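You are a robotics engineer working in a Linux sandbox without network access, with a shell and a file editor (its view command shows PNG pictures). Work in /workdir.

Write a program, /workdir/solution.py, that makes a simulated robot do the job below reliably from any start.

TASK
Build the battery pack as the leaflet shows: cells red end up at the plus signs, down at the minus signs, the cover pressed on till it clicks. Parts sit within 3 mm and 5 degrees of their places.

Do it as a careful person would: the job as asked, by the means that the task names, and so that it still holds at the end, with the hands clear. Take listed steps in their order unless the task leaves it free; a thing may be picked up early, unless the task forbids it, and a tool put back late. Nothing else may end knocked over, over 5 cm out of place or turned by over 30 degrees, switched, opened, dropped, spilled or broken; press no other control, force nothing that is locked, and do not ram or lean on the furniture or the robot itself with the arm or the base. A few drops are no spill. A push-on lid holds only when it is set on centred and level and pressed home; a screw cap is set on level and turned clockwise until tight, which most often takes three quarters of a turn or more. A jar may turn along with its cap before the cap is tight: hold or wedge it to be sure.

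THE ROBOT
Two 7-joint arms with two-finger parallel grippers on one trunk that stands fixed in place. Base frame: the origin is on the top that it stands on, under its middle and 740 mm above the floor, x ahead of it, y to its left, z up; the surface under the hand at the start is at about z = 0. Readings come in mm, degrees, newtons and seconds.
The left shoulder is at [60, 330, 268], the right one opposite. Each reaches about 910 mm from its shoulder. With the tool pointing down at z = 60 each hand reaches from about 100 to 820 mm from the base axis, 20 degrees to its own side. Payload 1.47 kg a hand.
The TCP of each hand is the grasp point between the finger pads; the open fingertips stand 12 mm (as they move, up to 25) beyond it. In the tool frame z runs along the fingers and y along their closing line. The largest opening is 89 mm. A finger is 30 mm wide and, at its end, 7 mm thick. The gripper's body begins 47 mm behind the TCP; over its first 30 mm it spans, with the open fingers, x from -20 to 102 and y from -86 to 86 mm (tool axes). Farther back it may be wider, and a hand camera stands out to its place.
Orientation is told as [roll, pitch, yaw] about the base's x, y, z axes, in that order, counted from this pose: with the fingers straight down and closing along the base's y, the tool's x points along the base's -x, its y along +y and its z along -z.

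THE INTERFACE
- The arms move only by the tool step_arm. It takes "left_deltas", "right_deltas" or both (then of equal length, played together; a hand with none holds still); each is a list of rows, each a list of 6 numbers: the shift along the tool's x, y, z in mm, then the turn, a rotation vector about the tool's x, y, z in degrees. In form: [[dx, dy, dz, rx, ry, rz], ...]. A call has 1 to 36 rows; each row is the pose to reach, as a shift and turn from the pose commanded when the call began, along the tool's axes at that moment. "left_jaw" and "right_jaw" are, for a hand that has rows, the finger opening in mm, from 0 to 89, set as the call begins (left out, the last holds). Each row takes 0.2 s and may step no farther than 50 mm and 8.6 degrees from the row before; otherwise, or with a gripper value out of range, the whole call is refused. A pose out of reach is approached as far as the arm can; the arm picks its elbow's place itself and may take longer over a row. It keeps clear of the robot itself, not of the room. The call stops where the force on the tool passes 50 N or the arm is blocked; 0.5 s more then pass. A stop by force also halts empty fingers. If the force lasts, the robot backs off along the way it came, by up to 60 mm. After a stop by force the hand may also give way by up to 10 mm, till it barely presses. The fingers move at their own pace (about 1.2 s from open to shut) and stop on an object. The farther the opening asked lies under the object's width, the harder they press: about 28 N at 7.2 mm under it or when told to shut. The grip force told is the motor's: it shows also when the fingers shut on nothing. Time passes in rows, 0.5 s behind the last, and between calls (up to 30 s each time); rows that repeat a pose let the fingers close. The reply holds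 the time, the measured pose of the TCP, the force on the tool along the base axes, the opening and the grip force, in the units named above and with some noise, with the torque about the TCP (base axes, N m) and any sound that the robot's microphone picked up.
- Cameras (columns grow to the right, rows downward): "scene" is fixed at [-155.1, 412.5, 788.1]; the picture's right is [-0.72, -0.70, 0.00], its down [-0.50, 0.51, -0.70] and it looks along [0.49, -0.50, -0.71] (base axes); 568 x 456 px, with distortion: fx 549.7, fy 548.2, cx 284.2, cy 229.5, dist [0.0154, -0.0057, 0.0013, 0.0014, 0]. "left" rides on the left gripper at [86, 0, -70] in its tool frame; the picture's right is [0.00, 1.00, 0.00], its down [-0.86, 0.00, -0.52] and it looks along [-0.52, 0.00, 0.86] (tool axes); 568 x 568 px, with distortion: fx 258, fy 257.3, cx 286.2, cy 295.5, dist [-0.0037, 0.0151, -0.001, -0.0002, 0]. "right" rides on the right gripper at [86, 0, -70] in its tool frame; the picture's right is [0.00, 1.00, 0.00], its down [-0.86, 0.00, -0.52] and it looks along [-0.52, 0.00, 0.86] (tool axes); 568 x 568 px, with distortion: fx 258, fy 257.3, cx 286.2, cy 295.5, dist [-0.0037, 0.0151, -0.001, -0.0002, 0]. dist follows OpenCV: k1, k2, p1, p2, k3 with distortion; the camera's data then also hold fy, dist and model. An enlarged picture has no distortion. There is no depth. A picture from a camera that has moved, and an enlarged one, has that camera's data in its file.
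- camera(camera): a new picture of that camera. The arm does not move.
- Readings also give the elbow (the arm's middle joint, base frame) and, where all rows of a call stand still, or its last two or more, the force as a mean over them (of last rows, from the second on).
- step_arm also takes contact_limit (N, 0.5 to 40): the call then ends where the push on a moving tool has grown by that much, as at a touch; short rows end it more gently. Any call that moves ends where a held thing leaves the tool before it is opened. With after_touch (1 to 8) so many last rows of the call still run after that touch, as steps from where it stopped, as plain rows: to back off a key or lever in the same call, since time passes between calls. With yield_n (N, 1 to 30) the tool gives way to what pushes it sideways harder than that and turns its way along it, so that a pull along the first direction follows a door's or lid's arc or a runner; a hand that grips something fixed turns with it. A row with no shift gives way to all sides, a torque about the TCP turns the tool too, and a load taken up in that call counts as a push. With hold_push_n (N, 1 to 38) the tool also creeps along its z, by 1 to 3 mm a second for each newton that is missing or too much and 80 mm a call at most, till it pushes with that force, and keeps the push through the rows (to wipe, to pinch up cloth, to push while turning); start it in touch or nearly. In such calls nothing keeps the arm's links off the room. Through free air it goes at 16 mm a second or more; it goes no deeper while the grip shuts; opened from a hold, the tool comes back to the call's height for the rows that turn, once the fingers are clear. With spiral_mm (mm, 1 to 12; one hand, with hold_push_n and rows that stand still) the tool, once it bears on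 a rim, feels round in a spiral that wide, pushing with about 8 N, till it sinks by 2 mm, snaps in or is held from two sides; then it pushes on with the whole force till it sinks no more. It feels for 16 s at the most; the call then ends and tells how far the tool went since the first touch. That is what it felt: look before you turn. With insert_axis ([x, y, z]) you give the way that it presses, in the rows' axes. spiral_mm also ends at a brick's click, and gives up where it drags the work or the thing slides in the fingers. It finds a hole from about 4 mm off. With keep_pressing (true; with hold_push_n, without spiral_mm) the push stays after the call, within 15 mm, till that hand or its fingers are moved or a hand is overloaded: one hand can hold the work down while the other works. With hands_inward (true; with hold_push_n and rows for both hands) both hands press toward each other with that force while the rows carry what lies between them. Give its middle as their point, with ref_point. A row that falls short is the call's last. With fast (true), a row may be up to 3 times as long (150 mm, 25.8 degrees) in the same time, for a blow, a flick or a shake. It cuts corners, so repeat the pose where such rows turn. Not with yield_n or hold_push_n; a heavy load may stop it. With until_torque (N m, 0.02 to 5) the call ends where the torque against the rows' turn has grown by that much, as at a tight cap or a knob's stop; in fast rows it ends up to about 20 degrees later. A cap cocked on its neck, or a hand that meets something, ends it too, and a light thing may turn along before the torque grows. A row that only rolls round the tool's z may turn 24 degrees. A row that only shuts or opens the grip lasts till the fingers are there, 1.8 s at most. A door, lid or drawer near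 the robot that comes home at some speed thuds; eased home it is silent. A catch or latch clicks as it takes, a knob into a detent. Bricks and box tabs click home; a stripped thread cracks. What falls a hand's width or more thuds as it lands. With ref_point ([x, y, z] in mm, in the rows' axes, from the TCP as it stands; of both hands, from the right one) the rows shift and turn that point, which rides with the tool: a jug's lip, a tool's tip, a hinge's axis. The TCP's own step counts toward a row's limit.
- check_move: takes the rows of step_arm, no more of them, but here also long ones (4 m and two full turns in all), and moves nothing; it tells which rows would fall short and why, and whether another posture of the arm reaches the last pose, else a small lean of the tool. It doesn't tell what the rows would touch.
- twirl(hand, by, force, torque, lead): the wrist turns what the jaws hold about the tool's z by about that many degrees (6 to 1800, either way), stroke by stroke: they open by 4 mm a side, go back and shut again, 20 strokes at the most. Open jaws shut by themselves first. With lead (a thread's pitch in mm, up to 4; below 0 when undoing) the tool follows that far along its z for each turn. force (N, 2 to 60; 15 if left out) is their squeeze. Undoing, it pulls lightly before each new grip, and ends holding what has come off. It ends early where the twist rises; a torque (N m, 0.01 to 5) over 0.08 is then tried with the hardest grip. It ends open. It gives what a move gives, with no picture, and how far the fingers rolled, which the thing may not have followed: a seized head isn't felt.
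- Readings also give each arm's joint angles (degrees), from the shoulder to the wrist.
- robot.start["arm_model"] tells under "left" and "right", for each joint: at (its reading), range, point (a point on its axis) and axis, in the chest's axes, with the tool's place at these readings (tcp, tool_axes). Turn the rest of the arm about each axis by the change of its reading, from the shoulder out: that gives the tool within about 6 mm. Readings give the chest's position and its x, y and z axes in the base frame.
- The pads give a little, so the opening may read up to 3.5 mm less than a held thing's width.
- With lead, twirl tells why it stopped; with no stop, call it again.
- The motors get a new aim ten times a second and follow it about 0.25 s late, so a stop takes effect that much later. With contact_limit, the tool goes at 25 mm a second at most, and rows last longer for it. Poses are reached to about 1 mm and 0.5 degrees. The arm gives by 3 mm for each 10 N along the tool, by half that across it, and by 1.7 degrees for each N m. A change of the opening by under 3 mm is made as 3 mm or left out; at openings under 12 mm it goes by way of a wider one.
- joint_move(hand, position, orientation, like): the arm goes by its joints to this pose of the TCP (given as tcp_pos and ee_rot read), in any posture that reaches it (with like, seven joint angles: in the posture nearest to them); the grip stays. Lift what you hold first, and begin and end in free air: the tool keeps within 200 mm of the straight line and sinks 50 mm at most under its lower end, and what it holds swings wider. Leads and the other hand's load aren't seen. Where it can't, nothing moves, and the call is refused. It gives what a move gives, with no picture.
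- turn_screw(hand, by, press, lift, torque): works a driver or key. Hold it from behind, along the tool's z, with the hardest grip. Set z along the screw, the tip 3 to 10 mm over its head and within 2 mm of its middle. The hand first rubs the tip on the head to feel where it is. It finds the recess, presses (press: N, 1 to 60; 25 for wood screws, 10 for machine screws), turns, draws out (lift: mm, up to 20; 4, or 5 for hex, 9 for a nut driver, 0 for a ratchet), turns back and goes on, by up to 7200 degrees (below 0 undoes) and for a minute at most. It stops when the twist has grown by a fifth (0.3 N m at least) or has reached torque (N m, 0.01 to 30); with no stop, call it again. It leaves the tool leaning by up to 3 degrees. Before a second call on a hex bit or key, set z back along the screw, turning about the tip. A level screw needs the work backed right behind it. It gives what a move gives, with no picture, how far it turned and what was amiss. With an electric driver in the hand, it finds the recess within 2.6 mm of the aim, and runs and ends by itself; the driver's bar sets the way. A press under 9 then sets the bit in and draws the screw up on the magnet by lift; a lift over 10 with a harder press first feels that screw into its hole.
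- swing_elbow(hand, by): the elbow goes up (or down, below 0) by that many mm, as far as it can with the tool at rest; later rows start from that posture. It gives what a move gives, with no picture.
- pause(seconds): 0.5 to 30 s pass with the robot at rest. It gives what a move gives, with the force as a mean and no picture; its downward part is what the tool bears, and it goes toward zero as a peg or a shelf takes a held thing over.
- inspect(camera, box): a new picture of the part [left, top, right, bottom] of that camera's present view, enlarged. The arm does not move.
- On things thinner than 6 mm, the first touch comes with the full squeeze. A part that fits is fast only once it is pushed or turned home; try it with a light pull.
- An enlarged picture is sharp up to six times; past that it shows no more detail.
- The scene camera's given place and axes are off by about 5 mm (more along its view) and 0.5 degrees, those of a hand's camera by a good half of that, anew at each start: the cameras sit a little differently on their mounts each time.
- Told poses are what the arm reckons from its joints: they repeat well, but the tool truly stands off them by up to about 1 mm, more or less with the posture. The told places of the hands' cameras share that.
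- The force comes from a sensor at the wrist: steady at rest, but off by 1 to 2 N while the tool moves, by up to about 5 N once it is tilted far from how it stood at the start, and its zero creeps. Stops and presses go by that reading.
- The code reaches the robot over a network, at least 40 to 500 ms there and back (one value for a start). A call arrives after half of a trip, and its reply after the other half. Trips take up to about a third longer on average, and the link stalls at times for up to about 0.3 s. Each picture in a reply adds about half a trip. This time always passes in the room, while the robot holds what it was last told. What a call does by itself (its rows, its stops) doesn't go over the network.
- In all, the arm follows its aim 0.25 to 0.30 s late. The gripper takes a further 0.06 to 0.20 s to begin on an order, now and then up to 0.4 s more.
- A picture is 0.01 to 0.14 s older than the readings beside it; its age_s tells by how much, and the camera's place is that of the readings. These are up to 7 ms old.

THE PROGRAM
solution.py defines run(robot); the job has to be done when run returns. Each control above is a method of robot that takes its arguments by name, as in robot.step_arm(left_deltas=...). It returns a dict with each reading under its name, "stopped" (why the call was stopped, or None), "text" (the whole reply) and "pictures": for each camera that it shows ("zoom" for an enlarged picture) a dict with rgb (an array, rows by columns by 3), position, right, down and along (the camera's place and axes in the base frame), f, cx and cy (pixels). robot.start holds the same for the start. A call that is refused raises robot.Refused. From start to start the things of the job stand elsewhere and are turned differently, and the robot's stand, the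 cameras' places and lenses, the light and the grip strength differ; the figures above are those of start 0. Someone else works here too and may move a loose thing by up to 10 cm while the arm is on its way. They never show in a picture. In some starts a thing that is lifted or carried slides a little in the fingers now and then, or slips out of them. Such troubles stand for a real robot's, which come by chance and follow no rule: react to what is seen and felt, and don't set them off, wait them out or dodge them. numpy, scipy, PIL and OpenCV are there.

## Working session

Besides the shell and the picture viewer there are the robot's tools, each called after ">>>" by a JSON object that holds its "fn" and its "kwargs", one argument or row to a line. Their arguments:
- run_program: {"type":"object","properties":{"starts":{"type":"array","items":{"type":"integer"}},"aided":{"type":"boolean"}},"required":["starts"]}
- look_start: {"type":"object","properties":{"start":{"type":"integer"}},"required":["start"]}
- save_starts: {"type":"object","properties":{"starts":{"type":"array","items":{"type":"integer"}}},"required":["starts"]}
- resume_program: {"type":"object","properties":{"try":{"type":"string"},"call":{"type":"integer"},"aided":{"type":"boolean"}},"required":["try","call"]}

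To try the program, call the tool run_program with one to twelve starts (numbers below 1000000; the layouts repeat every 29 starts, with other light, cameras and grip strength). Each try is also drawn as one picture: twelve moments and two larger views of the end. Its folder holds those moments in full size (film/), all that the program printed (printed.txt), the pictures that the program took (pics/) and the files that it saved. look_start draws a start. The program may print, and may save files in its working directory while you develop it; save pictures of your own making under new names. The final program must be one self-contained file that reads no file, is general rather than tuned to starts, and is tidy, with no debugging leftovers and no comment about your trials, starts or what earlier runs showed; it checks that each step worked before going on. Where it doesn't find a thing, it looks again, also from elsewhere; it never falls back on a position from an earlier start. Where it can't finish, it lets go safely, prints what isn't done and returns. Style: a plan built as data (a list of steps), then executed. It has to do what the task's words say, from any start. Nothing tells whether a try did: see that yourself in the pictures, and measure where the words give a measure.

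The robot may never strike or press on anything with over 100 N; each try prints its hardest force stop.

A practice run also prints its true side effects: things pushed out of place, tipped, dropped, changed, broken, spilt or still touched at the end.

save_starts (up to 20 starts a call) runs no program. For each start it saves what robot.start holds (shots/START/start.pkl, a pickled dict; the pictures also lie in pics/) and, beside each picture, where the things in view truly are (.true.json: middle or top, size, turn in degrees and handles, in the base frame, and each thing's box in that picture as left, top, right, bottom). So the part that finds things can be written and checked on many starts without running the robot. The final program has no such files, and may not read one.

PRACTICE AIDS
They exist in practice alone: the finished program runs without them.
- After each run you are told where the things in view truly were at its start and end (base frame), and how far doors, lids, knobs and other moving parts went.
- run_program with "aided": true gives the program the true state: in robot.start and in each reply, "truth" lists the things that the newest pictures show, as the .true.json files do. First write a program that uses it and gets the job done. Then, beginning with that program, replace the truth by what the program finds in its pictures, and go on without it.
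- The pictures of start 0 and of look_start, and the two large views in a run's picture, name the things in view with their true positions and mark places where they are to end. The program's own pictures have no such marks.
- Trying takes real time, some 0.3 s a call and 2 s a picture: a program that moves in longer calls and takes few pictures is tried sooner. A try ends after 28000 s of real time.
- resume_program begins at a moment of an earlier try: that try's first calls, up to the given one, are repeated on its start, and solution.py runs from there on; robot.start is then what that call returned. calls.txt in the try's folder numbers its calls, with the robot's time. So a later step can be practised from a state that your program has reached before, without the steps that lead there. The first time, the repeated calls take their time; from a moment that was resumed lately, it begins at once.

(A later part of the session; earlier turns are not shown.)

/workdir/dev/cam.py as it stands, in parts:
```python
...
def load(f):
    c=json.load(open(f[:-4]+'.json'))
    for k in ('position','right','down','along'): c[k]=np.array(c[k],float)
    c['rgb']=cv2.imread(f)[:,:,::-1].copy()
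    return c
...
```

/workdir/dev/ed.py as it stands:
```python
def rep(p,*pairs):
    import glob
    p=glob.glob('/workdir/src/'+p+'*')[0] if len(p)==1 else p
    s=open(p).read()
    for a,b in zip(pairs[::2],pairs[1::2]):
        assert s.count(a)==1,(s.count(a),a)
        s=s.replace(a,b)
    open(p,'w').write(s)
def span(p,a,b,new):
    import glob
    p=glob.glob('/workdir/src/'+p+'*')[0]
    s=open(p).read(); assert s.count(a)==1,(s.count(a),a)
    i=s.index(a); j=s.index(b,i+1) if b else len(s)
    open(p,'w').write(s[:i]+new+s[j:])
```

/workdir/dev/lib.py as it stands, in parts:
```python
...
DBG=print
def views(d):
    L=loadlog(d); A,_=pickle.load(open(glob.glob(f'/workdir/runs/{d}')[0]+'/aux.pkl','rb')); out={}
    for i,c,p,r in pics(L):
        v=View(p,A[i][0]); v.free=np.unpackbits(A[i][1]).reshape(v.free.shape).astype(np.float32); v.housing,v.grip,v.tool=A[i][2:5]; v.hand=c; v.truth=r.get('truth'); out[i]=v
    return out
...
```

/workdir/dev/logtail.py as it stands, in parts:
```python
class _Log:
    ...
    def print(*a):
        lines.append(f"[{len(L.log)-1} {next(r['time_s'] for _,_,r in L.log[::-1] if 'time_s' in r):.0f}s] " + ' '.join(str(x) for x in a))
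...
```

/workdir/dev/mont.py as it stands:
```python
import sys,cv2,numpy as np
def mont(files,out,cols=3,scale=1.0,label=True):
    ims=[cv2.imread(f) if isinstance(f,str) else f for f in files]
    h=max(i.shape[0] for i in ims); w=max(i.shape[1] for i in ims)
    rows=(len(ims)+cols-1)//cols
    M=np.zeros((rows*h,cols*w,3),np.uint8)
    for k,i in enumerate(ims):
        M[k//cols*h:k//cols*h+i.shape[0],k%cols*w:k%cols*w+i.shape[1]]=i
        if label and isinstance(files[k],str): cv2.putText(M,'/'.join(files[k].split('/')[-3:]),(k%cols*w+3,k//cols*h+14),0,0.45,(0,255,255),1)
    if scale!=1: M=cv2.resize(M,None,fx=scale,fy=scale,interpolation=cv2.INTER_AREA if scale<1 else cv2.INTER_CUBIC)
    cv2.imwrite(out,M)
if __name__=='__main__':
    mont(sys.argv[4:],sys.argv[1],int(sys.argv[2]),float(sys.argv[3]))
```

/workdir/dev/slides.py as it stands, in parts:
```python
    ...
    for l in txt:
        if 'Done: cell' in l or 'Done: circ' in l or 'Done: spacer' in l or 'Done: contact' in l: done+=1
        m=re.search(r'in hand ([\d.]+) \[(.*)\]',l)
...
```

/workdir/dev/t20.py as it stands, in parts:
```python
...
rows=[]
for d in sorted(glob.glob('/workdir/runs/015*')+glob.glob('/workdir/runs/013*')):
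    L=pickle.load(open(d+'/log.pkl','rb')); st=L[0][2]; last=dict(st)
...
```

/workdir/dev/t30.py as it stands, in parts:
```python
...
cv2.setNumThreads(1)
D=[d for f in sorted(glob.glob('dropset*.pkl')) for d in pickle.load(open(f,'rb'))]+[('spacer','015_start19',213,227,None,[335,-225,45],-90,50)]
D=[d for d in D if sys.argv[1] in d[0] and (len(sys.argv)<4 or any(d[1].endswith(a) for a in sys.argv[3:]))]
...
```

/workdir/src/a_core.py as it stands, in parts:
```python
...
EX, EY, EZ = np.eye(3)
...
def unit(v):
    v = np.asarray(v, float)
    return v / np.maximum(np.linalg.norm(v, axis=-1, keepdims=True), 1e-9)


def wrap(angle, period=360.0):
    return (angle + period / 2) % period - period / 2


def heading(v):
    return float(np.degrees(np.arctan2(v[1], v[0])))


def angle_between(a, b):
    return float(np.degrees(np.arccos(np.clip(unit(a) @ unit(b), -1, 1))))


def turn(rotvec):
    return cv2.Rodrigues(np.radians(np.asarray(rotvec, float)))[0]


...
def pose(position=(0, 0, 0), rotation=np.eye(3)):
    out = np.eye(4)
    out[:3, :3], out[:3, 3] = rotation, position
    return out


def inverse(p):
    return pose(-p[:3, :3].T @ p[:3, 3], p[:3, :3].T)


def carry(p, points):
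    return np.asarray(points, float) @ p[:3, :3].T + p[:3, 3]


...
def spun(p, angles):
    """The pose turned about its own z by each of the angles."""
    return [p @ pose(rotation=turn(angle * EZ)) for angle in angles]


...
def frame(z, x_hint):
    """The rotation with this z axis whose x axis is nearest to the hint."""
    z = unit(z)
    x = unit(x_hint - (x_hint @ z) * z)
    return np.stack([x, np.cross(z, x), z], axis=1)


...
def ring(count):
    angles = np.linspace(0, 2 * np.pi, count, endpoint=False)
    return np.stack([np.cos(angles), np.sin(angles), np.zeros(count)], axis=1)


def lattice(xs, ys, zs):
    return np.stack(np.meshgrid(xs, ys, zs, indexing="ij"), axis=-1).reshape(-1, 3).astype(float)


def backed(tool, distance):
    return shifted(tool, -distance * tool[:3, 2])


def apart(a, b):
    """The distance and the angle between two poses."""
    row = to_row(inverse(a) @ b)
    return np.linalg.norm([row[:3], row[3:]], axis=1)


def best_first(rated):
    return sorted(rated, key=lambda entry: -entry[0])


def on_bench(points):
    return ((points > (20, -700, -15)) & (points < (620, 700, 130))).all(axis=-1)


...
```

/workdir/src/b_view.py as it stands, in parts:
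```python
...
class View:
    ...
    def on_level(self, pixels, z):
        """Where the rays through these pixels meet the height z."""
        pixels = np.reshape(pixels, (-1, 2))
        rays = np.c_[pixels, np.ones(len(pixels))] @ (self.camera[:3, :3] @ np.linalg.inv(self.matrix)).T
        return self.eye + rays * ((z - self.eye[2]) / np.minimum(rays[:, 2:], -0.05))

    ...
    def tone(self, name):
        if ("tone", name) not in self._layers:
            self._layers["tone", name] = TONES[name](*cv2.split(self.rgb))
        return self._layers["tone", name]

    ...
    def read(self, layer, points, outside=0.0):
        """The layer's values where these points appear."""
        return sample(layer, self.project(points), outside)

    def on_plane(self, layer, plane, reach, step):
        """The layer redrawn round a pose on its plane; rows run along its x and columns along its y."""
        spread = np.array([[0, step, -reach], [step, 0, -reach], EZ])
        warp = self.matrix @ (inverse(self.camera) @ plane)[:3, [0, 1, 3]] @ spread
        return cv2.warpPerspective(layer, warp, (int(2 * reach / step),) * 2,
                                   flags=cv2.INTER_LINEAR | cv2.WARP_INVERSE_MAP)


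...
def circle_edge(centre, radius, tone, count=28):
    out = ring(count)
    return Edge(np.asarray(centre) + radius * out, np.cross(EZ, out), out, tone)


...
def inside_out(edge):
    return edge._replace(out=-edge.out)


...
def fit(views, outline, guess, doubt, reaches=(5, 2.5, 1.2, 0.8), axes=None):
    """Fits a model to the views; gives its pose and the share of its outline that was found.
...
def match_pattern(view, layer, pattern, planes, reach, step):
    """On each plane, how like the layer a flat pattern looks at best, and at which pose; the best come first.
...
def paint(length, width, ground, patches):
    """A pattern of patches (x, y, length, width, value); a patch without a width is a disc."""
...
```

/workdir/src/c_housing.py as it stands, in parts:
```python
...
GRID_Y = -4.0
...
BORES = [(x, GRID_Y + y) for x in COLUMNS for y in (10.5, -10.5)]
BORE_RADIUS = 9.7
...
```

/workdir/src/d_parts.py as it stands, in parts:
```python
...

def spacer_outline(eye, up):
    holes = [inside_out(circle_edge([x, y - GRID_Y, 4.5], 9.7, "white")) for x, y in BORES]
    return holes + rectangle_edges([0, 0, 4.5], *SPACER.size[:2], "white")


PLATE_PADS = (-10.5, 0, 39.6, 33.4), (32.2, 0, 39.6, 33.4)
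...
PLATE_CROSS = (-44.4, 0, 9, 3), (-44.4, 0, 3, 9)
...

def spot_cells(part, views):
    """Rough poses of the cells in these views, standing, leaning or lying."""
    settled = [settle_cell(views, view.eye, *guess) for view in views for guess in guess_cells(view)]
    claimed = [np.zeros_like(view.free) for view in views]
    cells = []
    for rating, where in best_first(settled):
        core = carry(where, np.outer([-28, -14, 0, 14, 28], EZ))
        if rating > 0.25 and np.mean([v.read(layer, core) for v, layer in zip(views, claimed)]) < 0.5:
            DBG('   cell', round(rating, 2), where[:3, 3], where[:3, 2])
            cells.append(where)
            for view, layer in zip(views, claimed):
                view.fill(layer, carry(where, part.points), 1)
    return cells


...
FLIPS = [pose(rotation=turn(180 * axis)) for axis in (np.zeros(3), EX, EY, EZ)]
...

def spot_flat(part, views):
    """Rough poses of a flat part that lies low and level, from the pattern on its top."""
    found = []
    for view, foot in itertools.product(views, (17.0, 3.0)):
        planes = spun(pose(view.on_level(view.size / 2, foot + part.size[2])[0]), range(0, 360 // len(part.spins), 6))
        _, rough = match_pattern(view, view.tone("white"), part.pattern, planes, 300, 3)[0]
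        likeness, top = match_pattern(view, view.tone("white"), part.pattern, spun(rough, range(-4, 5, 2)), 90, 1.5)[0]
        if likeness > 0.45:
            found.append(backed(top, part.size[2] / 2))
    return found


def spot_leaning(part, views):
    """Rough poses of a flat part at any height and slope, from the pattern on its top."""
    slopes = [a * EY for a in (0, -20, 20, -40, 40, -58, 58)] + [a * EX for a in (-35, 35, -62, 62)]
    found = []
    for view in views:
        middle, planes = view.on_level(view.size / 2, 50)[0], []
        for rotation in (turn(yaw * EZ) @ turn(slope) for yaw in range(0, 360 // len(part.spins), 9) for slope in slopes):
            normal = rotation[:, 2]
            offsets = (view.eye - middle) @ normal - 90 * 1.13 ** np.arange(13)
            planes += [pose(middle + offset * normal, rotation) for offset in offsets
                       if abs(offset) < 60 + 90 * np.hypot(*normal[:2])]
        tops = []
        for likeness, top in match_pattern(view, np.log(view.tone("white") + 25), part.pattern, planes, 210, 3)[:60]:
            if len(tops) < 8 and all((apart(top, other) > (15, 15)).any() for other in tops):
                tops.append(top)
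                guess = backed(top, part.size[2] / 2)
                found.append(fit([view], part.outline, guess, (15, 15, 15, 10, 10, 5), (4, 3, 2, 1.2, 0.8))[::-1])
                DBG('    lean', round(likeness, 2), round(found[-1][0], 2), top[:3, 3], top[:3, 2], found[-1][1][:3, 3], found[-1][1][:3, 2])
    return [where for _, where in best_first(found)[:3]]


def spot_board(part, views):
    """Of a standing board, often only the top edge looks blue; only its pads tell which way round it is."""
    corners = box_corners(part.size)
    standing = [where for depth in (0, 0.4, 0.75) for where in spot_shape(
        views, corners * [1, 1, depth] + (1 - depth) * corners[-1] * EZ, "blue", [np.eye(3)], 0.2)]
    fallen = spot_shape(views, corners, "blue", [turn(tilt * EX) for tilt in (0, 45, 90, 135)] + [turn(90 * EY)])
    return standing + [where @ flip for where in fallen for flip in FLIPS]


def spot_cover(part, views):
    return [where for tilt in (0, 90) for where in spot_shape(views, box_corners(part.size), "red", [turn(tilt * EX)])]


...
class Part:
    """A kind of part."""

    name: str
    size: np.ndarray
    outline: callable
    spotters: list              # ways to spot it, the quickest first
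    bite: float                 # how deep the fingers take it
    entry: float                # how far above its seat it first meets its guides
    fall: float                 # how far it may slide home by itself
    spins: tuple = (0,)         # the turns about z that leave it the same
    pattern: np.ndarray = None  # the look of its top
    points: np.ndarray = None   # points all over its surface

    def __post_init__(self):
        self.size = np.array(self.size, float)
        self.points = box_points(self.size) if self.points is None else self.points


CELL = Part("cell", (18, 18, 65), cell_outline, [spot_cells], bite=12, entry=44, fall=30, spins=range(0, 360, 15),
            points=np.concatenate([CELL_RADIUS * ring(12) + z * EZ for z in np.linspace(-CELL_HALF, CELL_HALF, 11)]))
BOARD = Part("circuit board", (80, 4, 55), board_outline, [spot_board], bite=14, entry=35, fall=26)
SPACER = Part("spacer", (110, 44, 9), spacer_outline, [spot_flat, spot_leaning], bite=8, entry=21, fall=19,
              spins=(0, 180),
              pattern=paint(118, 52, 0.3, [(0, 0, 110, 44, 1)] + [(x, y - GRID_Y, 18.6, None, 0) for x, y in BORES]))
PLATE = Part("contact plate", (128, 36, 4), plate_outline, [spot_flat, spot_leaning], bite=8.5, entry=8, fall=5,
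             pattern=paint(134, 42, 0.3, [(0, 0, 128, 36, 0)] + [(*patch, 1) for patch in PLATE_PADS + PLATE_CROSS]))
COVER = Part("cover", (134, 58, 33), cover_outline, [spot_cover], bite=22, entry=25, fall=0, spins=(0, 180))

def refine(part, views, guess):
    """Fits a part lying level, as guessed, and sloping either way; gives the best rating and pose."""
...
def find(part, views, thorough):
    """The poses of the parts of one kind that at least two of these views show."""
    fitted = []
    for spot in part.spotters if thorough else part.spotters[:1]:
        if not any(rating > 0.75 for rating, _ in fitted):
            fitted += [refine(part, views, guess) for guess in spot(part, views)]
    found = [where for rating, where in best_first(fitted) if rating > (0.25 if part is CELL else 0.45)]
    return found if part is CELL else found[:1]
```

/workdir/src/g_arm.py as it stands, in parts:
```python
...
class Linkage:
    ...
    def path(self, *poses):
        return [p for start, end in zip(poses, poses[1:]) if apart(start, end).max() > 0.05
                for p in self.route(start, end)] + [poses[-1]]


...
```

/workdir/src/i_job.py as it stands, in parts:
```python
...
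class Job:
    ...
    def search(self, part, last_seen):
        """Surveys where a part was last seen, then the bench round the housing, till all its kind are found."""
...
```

View /workdir/view/a.png

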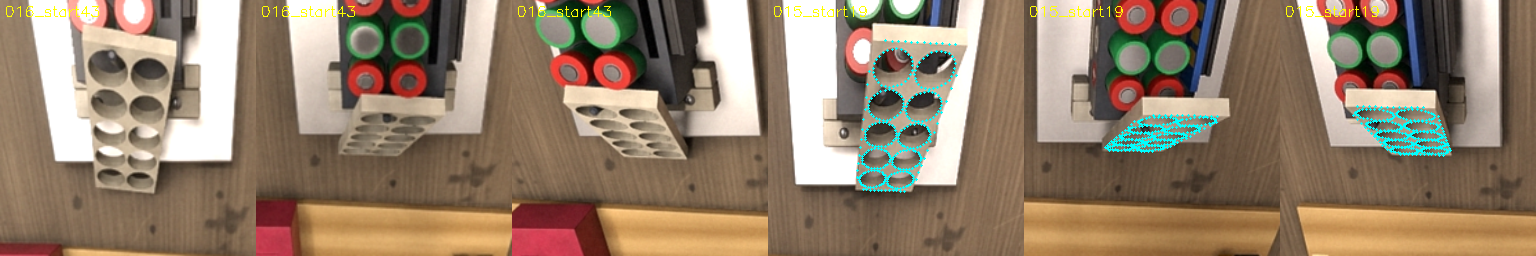

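```bash
cd /workdir/dev && cat > t31.py <<'E'
import lib
from lib import *
from multiprocessing import Pool
cv2.setNumThreads(1)
D=[d for d in pickle.load(open('dropset016.pkl','rb')) if (d[0],d[1][-2:]) in [('spacer',s) for s in ('31','42','43','54')]+[('contact plate','43'),('contact plate','29')]]+[('spacer','015_start19',213,227,None,[355,-223,59],-90,50)]
G=lambda a,s: cv2.GaussianBlur(a,(0,0),s)
K=lambda n: cv2.getStructuringElement(cv2.MORPH_ELLIPSE,(n,n))
def layers(v):
    l=G(np.log(v.tone('white')+25),0.7)
    return dict(dog3=np.tanh((l-G(l,3))/0.05),dog6=np.tanh((l-G(l,6))/0.08),top9=np.tanh(cv2.morphologyEx(l,cv2.MORPH_TOPHAT,K(9))/0.2),top15=np.tanh(cv2.morphologyEx(l,cv2.MORPH_TOPHAT,K(15))/0.2),
      top23=np.tanh(cv2.morphologyEx(l,cv2.MORPH_TOPHAT,K(23))/0.3))
def one(d):
    V=views(d[1]); vs=[V[i] for i in sorted(V) if i<=d[3]][-3:]; part=SPACER if d[0]=='spacer' else PLATE; out={}
    for view in vs:
        slopes = [a * EY for a in (0, -20, 20, -40, 40, -58, 58)] + [a * EX for a in (-35, 35, -62, 62)]
        middle, planes = view.on_level(view.size / 2, 50)[0], []
        for rotation in (turn(yaw * EZ) @ turn(slope) for yaw in range(0,360//len(part.spins),9) for slope in slopes):
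            normal = rotation[:, 2]
            offsets = (view.eye - middle) @ normal - 90 * 1.13 ** np.arange(13)
            planes += [pose(middle + offset * normal, rotation) for offset in offsets if abs(offset) < 60 + 90 * np.hypot(*normal[:2])]
        for k,l in layers(view).items():
            R=match_pattern(view,l,part.pattern,planes,210,3)
            ok=[angle_between(w[:3,3]-view.eye,d[5]-view.eye)<2.2 and abs(wrap(heading(w[:,0])-d[6],180))<15 for _,w in R]
            out.setdefault(k,[]).append(f'{max([r for (r,_),o in zip(R,ok) if o],default=0):.2f}/{max(r for (r,_),o in zip(R,ok) if not o):.2f}')
    return d[0][:3]+d[1][-2:]+' '+' | '.join(k+' '+' '.join(v) for k,v in out.items()).replace('0.','.')
with Pool(2) as p: print('\n'.join(p.map(one,D)))
E
OMP_NUM_THREADS=1 python3 t31.py
```

```text
con29 dog3 .68/.74 .66/.64 .62/.71 | dog6 .87/.83 .80/.83 .76/.81 | top9 .00/.68 .00/.69 .00/.73 | top15 .00/.72 .00/.73 .00/.72 | top23 .00/.78 .71/.80 .00/.75
con43 dog3 .49/.74 .54/.71 .49/.73 | dog6 .65/.76 .67/.78 .67/.79 | top9 .51/.74 .42/.66 .00/.72 | top15 .00/.78 .49/.72 .00/.74 | top23 .40/.76 .46/.77 .00/.75
spa31 dog3 .42/.69 .47/.55 .53/.50 | dog6 .45/.72 .52/.60 .56/.53 | top9 .44/.57 .50/.50 .54/.44 | top15 .45/.61 .37/.49 .40/.40 | top23 .43/.60 .38/.47 .33/.40
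spa42 dog3 .00/.48 .60/.44 .37/.44 | dog6 .00/.47 .60/.47 .46/.44 | top9 .00/.41 .48/.37 .00/.40 | top15 .00/.42 .47/.55 .32/.40 | top23 .00/.37 .43/.45 .31/.37
spa43 dog3 .34/.45 .24/.50 .27/.45 | dog6 .42/.46 .27/.47 .31/.46 | top9 .00/.42 .00/.41 .00/.41 | top15 .20/.42 .00/.42 .16/.44 | top23 .23/.39 .00/.39 .00/.40
spa54 dog3 .00/.50 .56/.47 .29/.43 | dog6 .00/.47 .63/.48 .36/.52 | top9 .30/.36 .52/.36 .33/.37 | top15 .00/.38 .59/.40 .36/.38 | top23 .00/.38 .49/.38 .50/.40
spa19 dog3 .24/.44 .23/.46 .29/.43 | dog6 .41/.46 .28/.48 .27/.46 | top9 .00/.42 .00/.44 .00/.40 | top15 .21/.45 .00/.41 .00/.44 | top23 .22/.39 .00/.42 .00/.46
```

```bash
cd /workdir/dev && cat > e3.py <<'E'
from ed import *
span('d','def spot_leaning(','def spot_board(','''def sloping_planes(view, yaws):
    """Planes through the space above the bench, at all slopes that a leaning part may have."""
    slopes = [a * EY for a in (0, -20, 20, -36, 36, -48, 48, -60, 60)] + [a * EX for a in (-35, 35, -62, 62)]
    middle = view.on_level(view.size / 2, 50)[0]
    for rotation in (turn(yaw * EZ) @ turn(slope) for yaw in yaws for slope in slopes):
        normal = rotation[:, 2]
        for offset in (view.eye - middle) @ normal - 90 * 1.1 ** np.arange(16):
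            if abs(offset) < 55 + 90 * np.hypot(*normal[:2]):
                yield pose(middle + offset * normal, rotation)


def spot_leaning(part, views):
    """Rough poses of a flat part at any height and slope, from the pattern on its top."""
    found = []
    for view in views:
        fine, coarse = (cv2.GaussianBlur(np.log(view.tone("white") + 25), (0, 0), blur) for blur in (0.7, 7))
        planes = sloping_planes(view, range(0, 360 // len(part.spins), 9))
        tops = []
        for likeness, top in match_pattern(view, np.tanh(12 * (fine - coarse)), part.pattern, planes, 210, 3)[:300]:
            if len(tops) < 16 and all((apart(top, other) > (15, 25)).any() for other in tops):
                tops.append(top)
                guess = backed(top, part.size[2] / 2)
                found.append(fit([view], part.outline, guess, (15, 15, 15, 10, 10, 5), (4, 3, 2, 1.2, 0.8))[::-1])
                if found[-1][0] > 0.5: DBG('    lean', len(tops), round(likeness, 2), round(found[-1][0], 2), found[-1][1][:3, 3], found[-1][1][:3, 2])
    return [where for _, where in best_first(found)[:3]]


''')
E
python3 e3.py; cat > t32.py <<'E'
# all surveys of a run from call a to b: t32.py run part a b
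import lib
from lib import *
import sys,time,re
from multiprocessing import Pool
cv2.setNumThreads(1)
p=[p for p in (CELL,BOARD,SPACER,PLATE,COVER) if sys.argv[2] in p.name][0]
V=views(sys.argv[1]); txt=open(f'/workdir/runs/{sys.argv[1]}/log.txt').read()
S=[(int(c),s) for c,s in re.findall(r'\[(\d+) \d+s\] survey (.*)',txt) if int(sys.argv[3])<=int(c)<=int(sys.argv[4])]
def one(s):
    out=[]; lib.DBG=lambda *a: out.append(a)
    vs=[V[i] for i in sorted(V) if i<=s[0]][-3:]; t=time.time(); f=find(p,vs,True); t=time.time()-t
    return f'{s} {t:.0f}s {max([a[2] for a in out if a[0]=="   fit"],default=0)} {[a[1] for a in out if a[0]=="    lean"]}'+' '.join(f'{w[:3,3].round()} {heading(w[:,0]):.0f} {angle_between(w[:3,2],EZ):.0f}' for w in f)
with Pool(2) as pool: print('\n'.join(pool.map(one,S)))
E
export OMP_NUM_THREADS=1; python3 t30.py plate; python3 t30.py spacer x 31 42 54; python3 t32.py 016_start43 spacer 350 405;  python3 t32.py 015_start19 spacer 220 272
```

```text
016_start29 [373, -290, 19] -96 15 | 11s 0.75 [ 372. -291.   20.] -96 15
016_start30 [369, -179, 13] -132 10 | 2s 0.77 [ 370. -179.   13.] -132 9
016_start31 [374, -456, 19] -88 0 | 1s 0.81 [ 376. -457.   20.] -88 0
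016_start37 [385, -192, 23] -88 11 | 12s 0.7 [ 385. -193.   24.] -88 11
016_start39 [396, -336, 11] -84 8 | 12s 0.74 [ 395. -336.   11.] -84 7
016_start42 [420, -247, 14] -86 6 | 12s 0.74 [ 420. -247.   13.] -87 7
016_start43 [297, -25, 38] -94 35 | 10s 0.87 [296. -25.  39.] -94 35
016_start49 [389, -300, 14] -90 6 | 12s 0.75 [ 389. -300.   15.] -90 7
016_start54 [336, -308, 16] -141 0 | 1s 0.8 [ 336. -309.   17.] -141 0
016_start31 [309, -335, 25] -88 12 | 7s 0.9 [ 310. -336.   25.] 92 12
016_start42 [345, -93, 87] -89 4 | 6s 0.82 [344. -93.  87.] 91 4
016_start54 [294, -226, 92] -90 5 | 6s 0.88 [ 294. -225.   92.] 90 5
(357, '[293.4  13.9 135.1]') 6s 0.25 []
(363, '[ 269.04 -165.44   62.08]') 6s 0.24 []
(369, '[269.04  79.56  62.08]') 6s 0.58 [13][297.  38.  76.] 74 48
(375, '[269.04 364.56  62.08]') 6s 0.28 []
(383, '[104.04  -0.44  62.08]') 6s 0.0 []
(392, '[104.04 239.56  62.08]') 6s 0.29 []
(399, '[ 269.04 -380.44   62.08]') 5s 0.25 []
(405, '[ 424.04 -230.44   62.08]') 6s 0.31 []
(227, '[ 343.9 -234.3  134.7]') 6s 0.74 [4][ 355. -223.   59.] 86 50
(233, '[ 319.71 -413.3    61.92]') 6s 0.67 [3][ 354. -236.   44.] 86 51
(239, '[ 319.71 -168.3    61.92]') 6s 0.79 [1, 3, 5, 1][ 353. -222.   60.] 86 51
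(245, '[319.71 116.7   61.92]') 6s 0.29 []
(251, '[ 154.71 -248.3    61.92]') 6s 0.26 [1]
(258, '[154.71  -8.3   61.92]') 6s 0.21 []
(265, '[ 319.71 -628.3    61.92]') 6s 0.29 []
(271, '[ 474.71 -478.3    61.92]') 7s 0.29 []
```

```bash
cd /workdir/dev && cat > t33.py <<'E'
import lib
from lib import *
from multiprocessing import Pool
import time
cv2.setNumThreads(1); lib.DBG=lambda *a:0
D=[d for d in pickle.load(open('dropset016.pkl','rb')) if d[0]=='spacer' and d[1][-2:] in ('31','42','43','54','30','39')]+[('spacer','015_start19',213,227,None,[355,-223,59],-90,50),('spacer','016_start43',213,369,None,[289,11,46],-105,48)]
HOLES=np.array([[x,y-GRID_Y,0] for x,y in BORES])
def spot(view,step=2.0,reach=190):
    layer=cv2.GaussianBlur(np.log(view.tone('white')+25),(0,0),0.8); found=[]
    middle=view.on_level(view.size/2,50)[0]
    for normal in [EZ]+[turn(t*w)@EZ for t,n in ((22,7),(42,12),(60,15)) for w in ring(n)]:
        for offset in (view.eye-middle)@normal-90*1.12**np.arange(14):
            if abs(offset)>55+90*np.hypot(*normal[:2]): continue
            plane=pose(middle+offset*normal,frame(normal,EX))
            flat=view.on_plane(layer,plane,reach,step)
            gx,gy=np.gradient(flat); n=np.hypot(gx,gy)+0.02; gx/=n; gy/=n
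            def gather(layers,offs,pad):
                s=len(layers[0])-2*pad
                return sum(l[i:i+s,j:j+s] for l,(i,j) in zip(layers,np.round(offs[:,:2]/step+pad).astype(int)))/len(offs)
            U=ring(12).astype(np.float32)
            H=gather([cv2.dilate(np.maximum(u[0]*gx+u[1]*gy,0)**2,np.array([[0,1,0],[1,1,1],[0,1,0]],np.uint8)) for u in U],9*U,5)
            H=cv2.dilate(H,None)
            for yaw in range(0,180,6):
                _,v,_,p=cv2.minMaxLoc(gather([H]*10,HOLES@turn(yaw*EZ).T,22))
                w=plane@pose([*((np.array(p[::-1])+27)*step-reach),0],turn(yaw*EZ))
                found.append((v*on_bench(w[:3,3]),w))
    return best_first(found)
def one(d):
    V=views(d[1]); vs=[V[i] for i in sorted(V) if i<=d[3]][-3:]; out=[]
    for view in vs:
        t=time.time(); R=spot(view); t=time.time()-t
        a=[angle_between(w[:3,3]-view.eye,d[5]-view.eye) for _,w in R]
        tr=max([(r,k) for k,((r,w),x) in enumerate(zip(R,a)) if x<1.5 and abs(wrap(heading(w[:,0])-d[6],180))<20],default=(0,0))
        w,s=fit([view],SPACER.outline,backed(R[tr[1]][1],4.5),(15,15,15,10,10,5),(4,3,2,1.2,.8))
        out.append(f'{tr[0]:.2f}/{R[0][0]:.2f}/{max(r for (r,_),x in zip(R,a) if x>12):.2f} s{s:.2f} e{np.linalg.norm(w[:3,3]-d[5]):.0f}')
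    return d[1][-2:]+f' {t:.1f}s '+' | '.join(out)
with Pool(2) as p: print('\n'.join(p.map(one,D)))
E
OMP_NUM_THREADS=1 python3 t33.py
```

```text
30 1.7s 0.00/0.62/0.62 s0.23 e205 | 0.88/0.88/0.66 s0.65 e3 | 0.79/0.80/0.65 s0.99 e1
31 1.6s 0.80/0.80/0.57 s0.87 e1 | 0.84/0.84/0.66 s0.97 e5 | 0.87/0.87/0.64 s0.99 e3
39 1.8s 0.88/0.88/0.56 s0.47 e31 | 0.89/0.89/0.49 s1.00 e2 | 0.89/0.89/0.50 s1.00 e1
42 1.7s 0.53/0.67/0.63 s0.15 e9 | 0.88/0.88/0.64 s0.95 e1 | 0.84/0.84/0.62 s0.52 e4
43 1.8s 0.70/0.70/0.49 s0.75 e1 | 0.00/0.67/0.67 s0.20 e129 | 0.66/0.71/0.71 s0.52 e38
54 1.6s 0.61/0.74/0.63 s0.21 e16 | 0.88/0.88/0.62 s0.99 e2 | 0.86/0.86/0.53 s0.93 e1
19 1.7s 0.72/0.72/0.53 s0.40 e47 | 0.49/0.66/0.66 s0.21 e65 | 0.00/0.66/0.64 s0.30 e107
43 1.6s 0.00/0.66/0.66 s0.22 e111 | 0.82/0.82/0.74 s0.89 e2 | 0.82/0.82/0.71 s0.87 e1
```

```bash
cd /workdir/dev && cat > e4.py <<'E'
from ed import *
span('d','def spot_flat(','def spot_board(','''def planes_before(view, sloping):
    """Planes in which the top of a flat part may lie."""
    middle = view.on_level(view.size / 2, 45)[0]
    slopes = [tilt * way for tilt, count in ((22, 7), (42, 12), (60, 15)) for way in ring(count) if sloping]
    for normal in [EZ] + [turn(slope) @ EZ for slope in slopes]:
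        for offset in (view.eye - middle) @ normal - 90 * 1.11 ** np.arange(15):
            if abs(offset) < 60 + 90 * np.hypot(*normal[:2]):
                yield pose(middle + offset * normal, frame(normal, EX))


def match_holes(view, planes, reach=190, step=2):
    """For each plane and turn, how well the spacer's holes show at best, and at which pose."""
    def gathered(layers, offsets, border):
        size, corners = len(layers[0]) - 2 * border, np.round(offsets[:, :2] / step + border).astype(int)
        return sum(layer[i:i + size, j:j + size] for layer, (i, j) in zip(layers, corners)) / len(layers)

    shade = cv2.GaussianBlur(np.log(view.tone("white") + 25), (0, 0), 0.8)
    ways, cross = ring(12).astype(np.float32), cv2.getStructuringElement(cv2.MORPH_CROSS, (3, 3))
    for plane in planes:
        slope = np.array(np.gradient(view.on_plane(shade, plane, reach, step)))
        slope /= np.hypot(*slope) + 0.02
        rims = [cv2.dilate(np.maximum(x * slope[0] + y * slope[1], 0) ** 2, cross) for x, y, _ in ways]
        holes = cv2.dilate(gathered(rims, 9 * ways, 5), None)
        for rotation in (turn(yaw * EZ) for yaw in range(0, 180, 6)):
            _, likeness, _, peak = cv2.minMaxLoc(gathered([holes] * 10, SPACER_HOLES @ rotation.T, 22))
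            yield likeness, plane @ pose([*(step * (np.array(peak[::-1]) + 5 + 22) - reach), 0], rotation)


def match_pads(view, planes):
    """For each plane and turn, how well the contact plate's pads show at best, and at which pose."""
    pattern = paint(134, 42, 0.3, [(0, 0, *PLATE.size[:2], 0)] + [(*patch, 1) for patch in PLATE_PADS + PLATE_CROSS])
    planes = [turned for plane in planes for turned in spun(plane, range(0, 360, 9))]
    return match_pattern(view, np.log(view.tone("white") + 25), pattern, planes, 210, 3)


def spot_flat(match, part, views, thorough):
    """Rough poses of a flat part, from the look of its top."""
    def fitted(view, guess):
        where, share = fit([view], part.outline, guess, (15, 15, 15, 10, 10, 5), (4, 3, 2, 1.2, 0.8))
        return share, where

    found = []
    for view in views:
        tops = []
        for _, top in best_first(match(view, planes_before(view, thorough)))[:200]:
            if len(tops) < 10 and on_bench(top[:3, 3]) and all((apart(top, other) > 15).any() for other in tops):
                tops.append(top)
        for _, where in best_first(fitted(view, backed(top, part.size[2] / 2)) for top in tops)[:1]:
            found.append(best_first(fitted(view, where @ pose(slip)) for slip in part.slips)[0])
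    return [where for share, where in found if share > 0.4]


''')
rep('d','''    holes = [inside_out(circle_edge([x, y - GRID_Y, 4.5], 9.7, "white")) for x, y in BORES]''','''    holes = [inside_out(circle_edge(hole, BORE_RADIUS, "white")) for hole in SPACER_HOLES]''',
 'def spacer_outline(','SPACER_HOLES = np.array([[x, y - GRID_Y, 4.5] for x, y in BORES])\n\n\ndef spacer_outline(',
 'def spot_cells(part, views):','def spot_cells(part, views, thorough):','def spot_board(part, views):','def spot_board(part, views, thorough):','def spot_cover(part, views):','def spot_cover(part, views, thorough):',
 '    spotters: list              # ways to spot it, the quickest first\n','    spot: callable\n',
 '    pattern: np.ndarray = None  # the look of its top\n','    slips: tuple = (0 * EX,)    # the shifts that leave it looking much the same\n',
 '[spot_cells]','spot_cells','[spot_board]','spot_board','[spot_cover]','spot_cover')
span('d','SPACER = Part(','COVER = Part(','''SPACER = Part("spacer", (110, 44, 9), spacer_outline, functools.partial(spot_flat, match_holes),
              bite=8, entry=21, fall=19, spins=(0, 180), slips=np.outer([0, -21, 21, -42, 42], EX))
PLATE = Part("contact plate", (128, 36, 4), plate_outline, functools.partial(spot_flat, match_pads),
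             bite=8.5, entry=8, fall=5)
''')
rep('d','''    for spot in part.spotters if thorough else part.spotters[:1]:
        if not any(rating > 0.75 for rating, _ in fitted):
            fitted += [refine(part, views, guess) for guess in spot(part, views)]
''','''    for effort in sorted({False, thorough}):
        for guess in part.spot(part, views, effort):
            fitted.append(refine(part, views, guess))
        if any(rating > 0.75 for rating, _ in fitted):
            break
''')
E
python3 e4.py; export OMP_NUM_THREADS=1; python3 t30.py plate; python3 t30.py spacer; python3 t32.py 016_start43 spacer 350 405;  python3 t32.py 015_start19 spacer 220 272
```

```text
016_start29 [373, -290, 19] -96 15 | 24s 0.74 [ 373. -291.   20.] -96 15
016_start30 [369, -179, 13] -132 10 | 2s 0.78 [ 370. -179.   13.] -132 10
016_start31 [374, -456, 19] -88 0 | 2s 0.81 [ 376. -457.   20.] -88 0
016_start37 [385, -192, 23] -88 11 | 24s 0.71 [ 385. -193.   24.] -88 11
016_start39 [396, -336, 11] -84 8 | 24s 0.74 [ 395. -336.   11.] -84 7
016_start42 [420, -247, 14] -86 6 | 24s 0.74 [ 419. -246.   14.] -86 7
016_start43 [297, -25, 38] -94 35 | 22s 0.87 [296. -25.  39.] -94 34
016_start49 [389, -300, 14] -90 6 | 24s 0.75 [ 389. -300.   15.] -90 7
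016_start54 [336, -308, 16] -141 0 | 1s 0.8 [ 336. -309.   17.] -141 0
016_start29 [334, -478, 20] -96 3 | 1s 0.95 [ 333. -479.   21.] 84 0
016_start30 [384, -218, 11] 101 174 | 1s 0.81 [ 384. -217.   10.] 101 0
016_start31 [309, -335, 25] -88 12 | 2s 0.9 [ 310. -336.   25.] 92 12
016_start37 [366, -322, 22] -80 0 | 1s 0.97 [ 367. -323.   23.] 100 0
016_start38 [361, -223, 12] -64 8 | 1s 0.94 [ 360. -224.   12.] 116 8
016_start39 [330, -438, 22] -95 0 | 1s 1.0 [ 330. -438.   21.] 85 0
016_start40 [345, -313, 20] -88 7 | 1s 0.93 [ 344. -313.   20.] 92 7
016_start41 [354, -422, 22] -90 0 | 1s 1.0 [ 354. -422.   22.] 89 0
016_start42 [345, -93, 87] -89 4 | 2s 0.82 [344. -93.  87.] 91 4
016_start43 [289, 11, 46] -105 48 | 8s 0.76 [288.  11.  46.] 74 47
016_start49 [321, -263, 16] -90 3 | 1s 0.91 [ 321. -264.   15.] 91 0
016_start54 [294, -226, 92] -90 5 | 2s 0.88 [ 294. -225.   92.] 90 5
015_start19 [335, -225, 45] -90 50 | 7s 0.74 [ 355. -223.   59.] 86 50
(357, '[293.4  13.9 135.1]') 8s 0.76 [][288.  11.  46.] 74 47
(363, '[ 269.04 -165.44   62.08]') 7s 0.89 [][288.  11.  45.] 74 48
(369, '[269.04  79.56  62.08]') 7s 0.86 [][289.  10.  46.] 74 48
(375, '[269.04 364.56  62.08]') 7s 0 []
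(383, '[104.04  -0.44  62.08]') 7s 0.81 [][289.  11.  47.] 74 48
(392, '[104.04 239.56  62.08]') 7s 0 []
(399, '[ 269.04 -380.44   62.08]') 6s 0.0 []
(405, '[ 424.04 -230.44   62.08]') 7s 0 []
(227, '[ 343.9 -234.3  134.7]') 7s 0.74 [][ 355. -223.   59.] 86 50
(233, '[ 319.71 -413.3    61.92]') 8s 0.4 []
(239, '[ 319.71 -168.3    61.92]') 8s 0.79 [][ 353. -222.   60.] 86 51
(245, '[319.71 116.7   61.92]') 7s 0 []
(251, '[ 154.71 -248.3    61.92]') 7s 0.3 []
(258, '[154.71  -8.3   61.92]') 7s 0 []
(265, '[ 319.71 -628.3    61.92]') 6s 0.1 []
(271, '[ 474.71 -478.3    61.92]') 7s 0 []
```

```bash
cd /workdir/dev && cat > e5.py <<'E'
from ed import *
span('d','''    found = []
    for view in views:
        tops = []''','def spot_board(','''    found = []
    for sloping, view in itertools.product(sorted({False, thorough}), views):
        if sloping and any(share > 0.7 for share, _ in found):
            break
        tops = []
        for _, top in best_first(match(view, planes_before(view, sloping)))[:200]:
            if len(tops) < 10 and on_bench(top[:3, 3]) and all((apart(top, other) > 15).any() for other in tops):
                tops.append(top)
        for _, where in best_first(fitted(view, backed(top, part.size[2] / 2)) for top in tops)[:1]:
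            found.append(best_first(fitted(view, where @ pose(slip)) for slip in part.slips)[0])
    return [where for share, where in found if share > 0.4]


''')
rep('d','''    fitted = []
    for effort in sorted({False, thorough}):
        for guess in part.spot(part, views, effort):
            fitted.append(refine(part, views, guess))
        if any(rating > 0.75 for rating, _ in fitted):
            break
    found = [where for rating, where in best_first(fitted) if''','''    fitted = best_first(refine(part, views, guess) for guess in part.spot(part, views, thorough))
    found = [where for rating, where in fitted if''')
E
python3 e5.py; export OMP_NUM_THREADS=1; python3 t30.py board; python3 - <<'E'
import json,glob
o=[]
for s in range(29):
    for f in glob.glob(f'/workdir/shots/{s}/pics/*.true.json')+glob.glob(f'/workdir/shots/{s}/*.true.json'):
        T=json.load(open(f)); T=T if isinstance(T,list) else T.get('things',T)
        b=[t for t in T if t['name'].endswith('board')]
        if b: o.append((s,[round(x) for x in b[0]['centre'][:2]],round(b[0]['yaw']))); break
print(o)
E
```

```text
016_start29 [446, 130, 37] -90 5 | 6s 0.79 [448. 131.  36.] -90 4
016_start30 [340, 90, 10] -94 91 | 3s 0.71 [341.  92.   9.] -94 91
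016_start31 [346, -122, 42] -84 0 | 5s 0.76 [ 346. -121.   41.] -84 0
016_start37 [332, 81, 12] -107 93 | 3s 0.64 [334.  82.  11.] -106 92
016_start38 [347, 85, 14] -127 92 | 3s 0.78 [347.  87.  14.] -127 91
016_start39 [420, 0, 2] 20 90 | 4s 0.72 [421.   1.   1.] 20 90
016_start41 [357, -23, 41] -90 26 | 3s 0.89 [359. -24.  41.] -91 26
016_start42 [403, 98, 2] 177 90 | 3s 0.91 [401.  99.   3.] 177 90
016_start43 [363, 316, 23] -80 66 | 3s 0.78 [363. 316.  23.] -81 66
016_start49 [302, 44, 39] 89 176 | 4s 0.79 [303.  47.  39.] -91 3
016_start54 [297, -47, 32] 91 173 | 5s 0.72 [298. -46.  33.] -88 8
[(0, [445, 145], -90), (1, [433, 241], -90), (2, [395, 102], -86), (3, [443, 235], -90), (4, [443, 335], -90), (5, [452, 344], -87), (6, [443, 185], -90), (7, [456, 332], -91), (8, [440, 232], -92), (9, [443, 235], -90), (10, [429, 145], -84), (11, [450, 237], -92), (12, [443, 135], -90), (13, [440, 233], -91), (14, [393, 385], -90), (15, [426, 242], -85), (16, [443, 335], -90), (17, [432, 139], -86), (18, [443, 135], -90), (19, [431, 138], -89), (20, [393, 185], -90), (21, [443, 185], -90), (22, [443, 135], -90), (23, [440, 175], -96), (24, [443, 335], -90), (25, [372, 95], -90), (26, [447, 139], -88), (27, [437, 213], -99), (28, [422, 133], -92)]
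```

View /workdir/view/a.png

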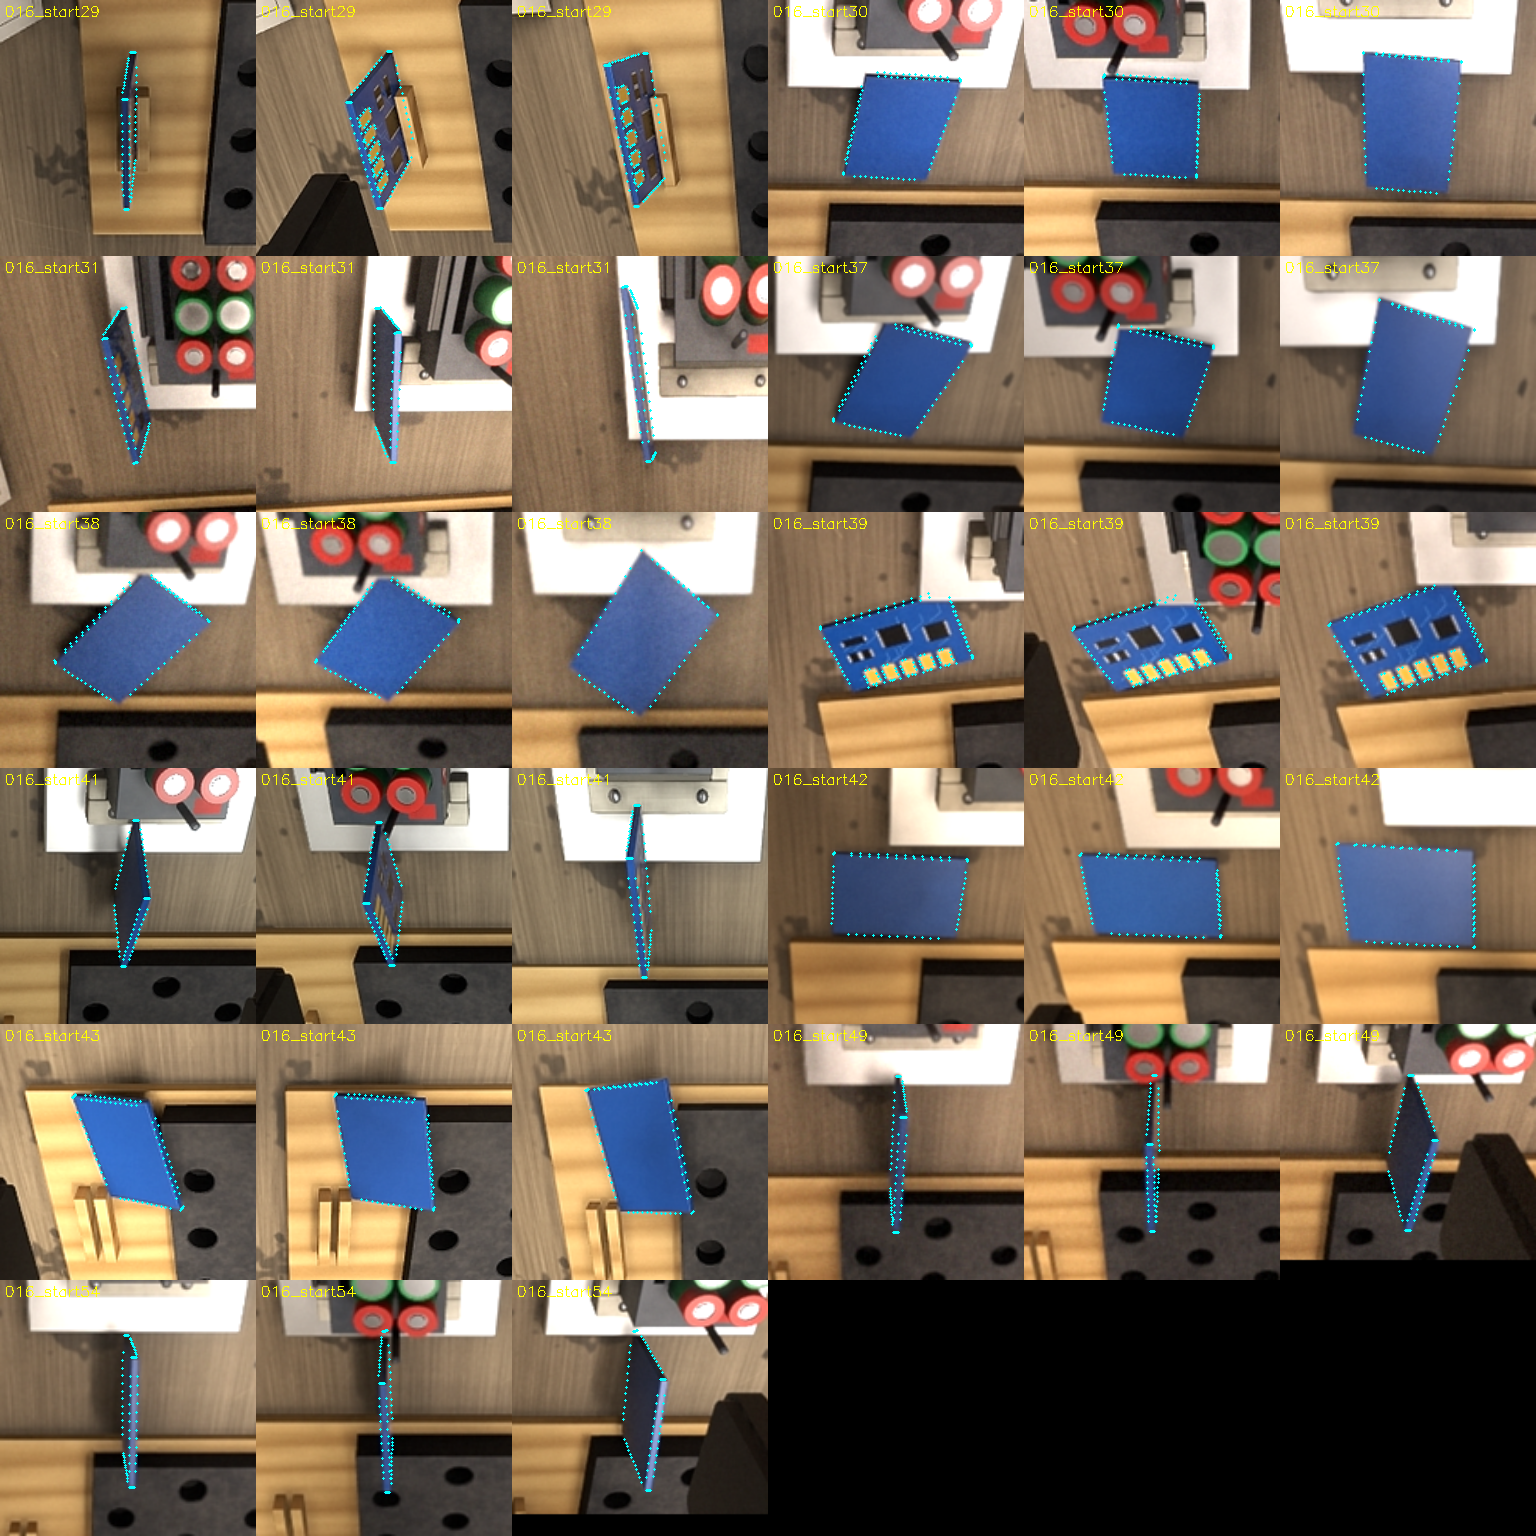

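```bash
cd /workdir/dev && cat > t34.py <<'E'
import lib
from lib import *
import sys,re,os
from multiprocessing import Pool
cv2.setNumThreads(1); lib.DBG=lambda *a:0
p=BOARD if sys.argv[1]=='b' else COVER
D=[(d[1],d[3]) for d in pickle.load(open('dropset016.pkl','rb')) if d[0]==p.name]
for r in sorted(glob.glob('/workdir/runs/015*')):
    t=open(r+'/log.txt').read()
    if p is COVER: t=t[t.index('Done: circ'):]
    D.append((r[14:],int(re.search(r'\[(\d+) \d+s\] survey',t)[1])))
def get(d):
    V=views(d[0]); vs=[V[i] for i in sorted(V) if i<=d[1]][-3:]; f=find(p,vs,False)
    for v in vs: v._layers={}
    return d,vs,f
fn=f'/tmp/marks_{sys.argv[1]}.pkl'
if not os.path.exists(fn):
    with Pool(2) as pool: pickle.dump(pool.map(get,D),open(fn,'wb'))
for d,vs,f in pickle.load(open(fn,'rb')):
    o=[]
    for w in [f[0]@fl for fl in (FLIPS if p is BOARD else FLIPS[:2])] if f else []:
        s=''
        for v in vs:
            e=unit(carry(inverse(w),v.eye))
            if p is BOARD and e[1]<-0.12:
                L=np.log((v.rgb[...,0]+10)/(v.rgb[...,2]+10))
                a,b=(np.median(v.read(L,carry(w,lattice(xs,[-2],[17,20,23])))) for xs in ([-24.3,24.3],[-34,34]))
                s+=f' {-e[1]:.2f}:{a-b:.2f}'
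            if p is COVER and e[2]<-0.12:
                L=np.log(v.rgb[...,0]+10)
                g=v.read(L,carry(w,lattice(range(-62,63,4),range(-24,25,4),[-16.5]))).reshape(32,13)
                s+=f' {-e[2]:.2f}:{max(np.abs(np.median(g[:,2:]-g[:,:-2],axis=0)).max(),np.abs(np.median(g[2:]-g[:-2],axis=1)).max()):.2f}'
        o.append(s)
    print(d[0][1:],' |'.join(o).replace('0.','.'))
E
export OMP_NUM_THREADS=1; python3 t34.py b; python3 t34.py c
```

```text
16_start29  .41:1.53 .38:1.37 | | .41:.01 .38:-.05 |
16_start30  | .75:-.04 .73:-.05 .94:-.02 | | .75:-.04 .73:.00 .94:-.04
16_start31  .24:.99 | .19:-.05 | .24:.13 | .19:-.04
16_start37  | .74:-.03 .71:-.03 .93:-.03 | | .74:-.03 .71:-.03 .93:-.04
16_start38  | .83:-.04 .81:-.03 .97:-.01 | | .83:-.02 .81:.01 .97:-.04
16_start39  .75:2.39 .70:2.27 .88:2.15 | | .75:.02 .70:-.01 .88:-.02 |
16_start41  .21:.79 | .19:-.02 | .21:-.06 | .19:.00
16_start42  | .88:.01 .82:.01 .97:.02 | | .88:-.01 .82:-.01 .97:-.00
16_start43  | .57:.00 .75:-.01 .79:-.00 | | .57:.00 .75:-.01 .79:.03
16_start49  | .28:-.08 | | .28:-.00
16_start54  | .28:-.07 | | .28:.01
15_start14  .32:.98 .24:.70 | | .32:.32 .24:.20 |
15_start15  .45:1.44 .35:1.00 | | .45:.45 .35:.34 |
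15_start18  .45:1.52 .40:1.27 | | .45:.50 .40:.47 |
15_start19  .43:1.35 .36:1.16 | | .43:.46 .36:.44 |
15_start22  .45:1.42 .40:1.19 | | .45:.46 .40:.44 |
15_start28  .39:1.25 .34:1.04 | | .39:.39 .34:.35 |
15_start3  .45:1.38 .40:1.09 | | .45:.09 .40:.37 |
15_start4  .44:1.49 .39:1.14 | | .44:.46 .39:.41 |
15_start5  .48:1.55 .13:.27 .42:1.21 | | .48:.60 .13:.04 .42:.47 |
15_start6  .44:1.53 .39:1.20 | | .44:.53 .39:.45 |
15_start7  .47:1.52 .43:1.35 | | .47:.56 .43:.51 |
15_start9  .44:1.48 .39:1.12 | | .44:.38 .39:.40 |
16_start29  | .87:.08 .84:.03 .99:.03
16_start30  | .77:.03 .77:.03 .96:.05
16_start37  | .73:.04 .30:.07 .35:.04
16_start39  | .81:.42 .82:.63 .97:.43
16_start40  | .92:.04 .79:.07 .91:.06
16_start41  | .88:.02 .89:.05 .75:.02
16_start42  | .61:.10 .18:.12 .24:.13
16_start49  | .64:.04 .24:.14 .26:.06
16_start54  | .76:.04 .67:.05 .84:.12
15_start14  | .90:5.37 .89:.04 .76:.03
15_start15  | .98:.05 .86:.05 .82:.04
15_start18  | .97:.04 .88:.03 .81:.04
15_start19  | .93:.03 .76:.07 .74:.06
15_start22  | .99:.04 .89:.05 .84:.04
15_start28  | .97:.04 .87:.03 .81:.03
15_start3  | .96:.03 .88:.03 .80:.04
15_start4  | .97:5.05 .94:.05 .86:.02
15_start5  | .96:.03 .93:.03 .84:.04
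15_start6  | .97:.04 .95:.05 .87:.05
15_start7  | .95:.05 .95:.04 .84:.06
15_start9  | .97:.03 .90:.05 .82:.02
```

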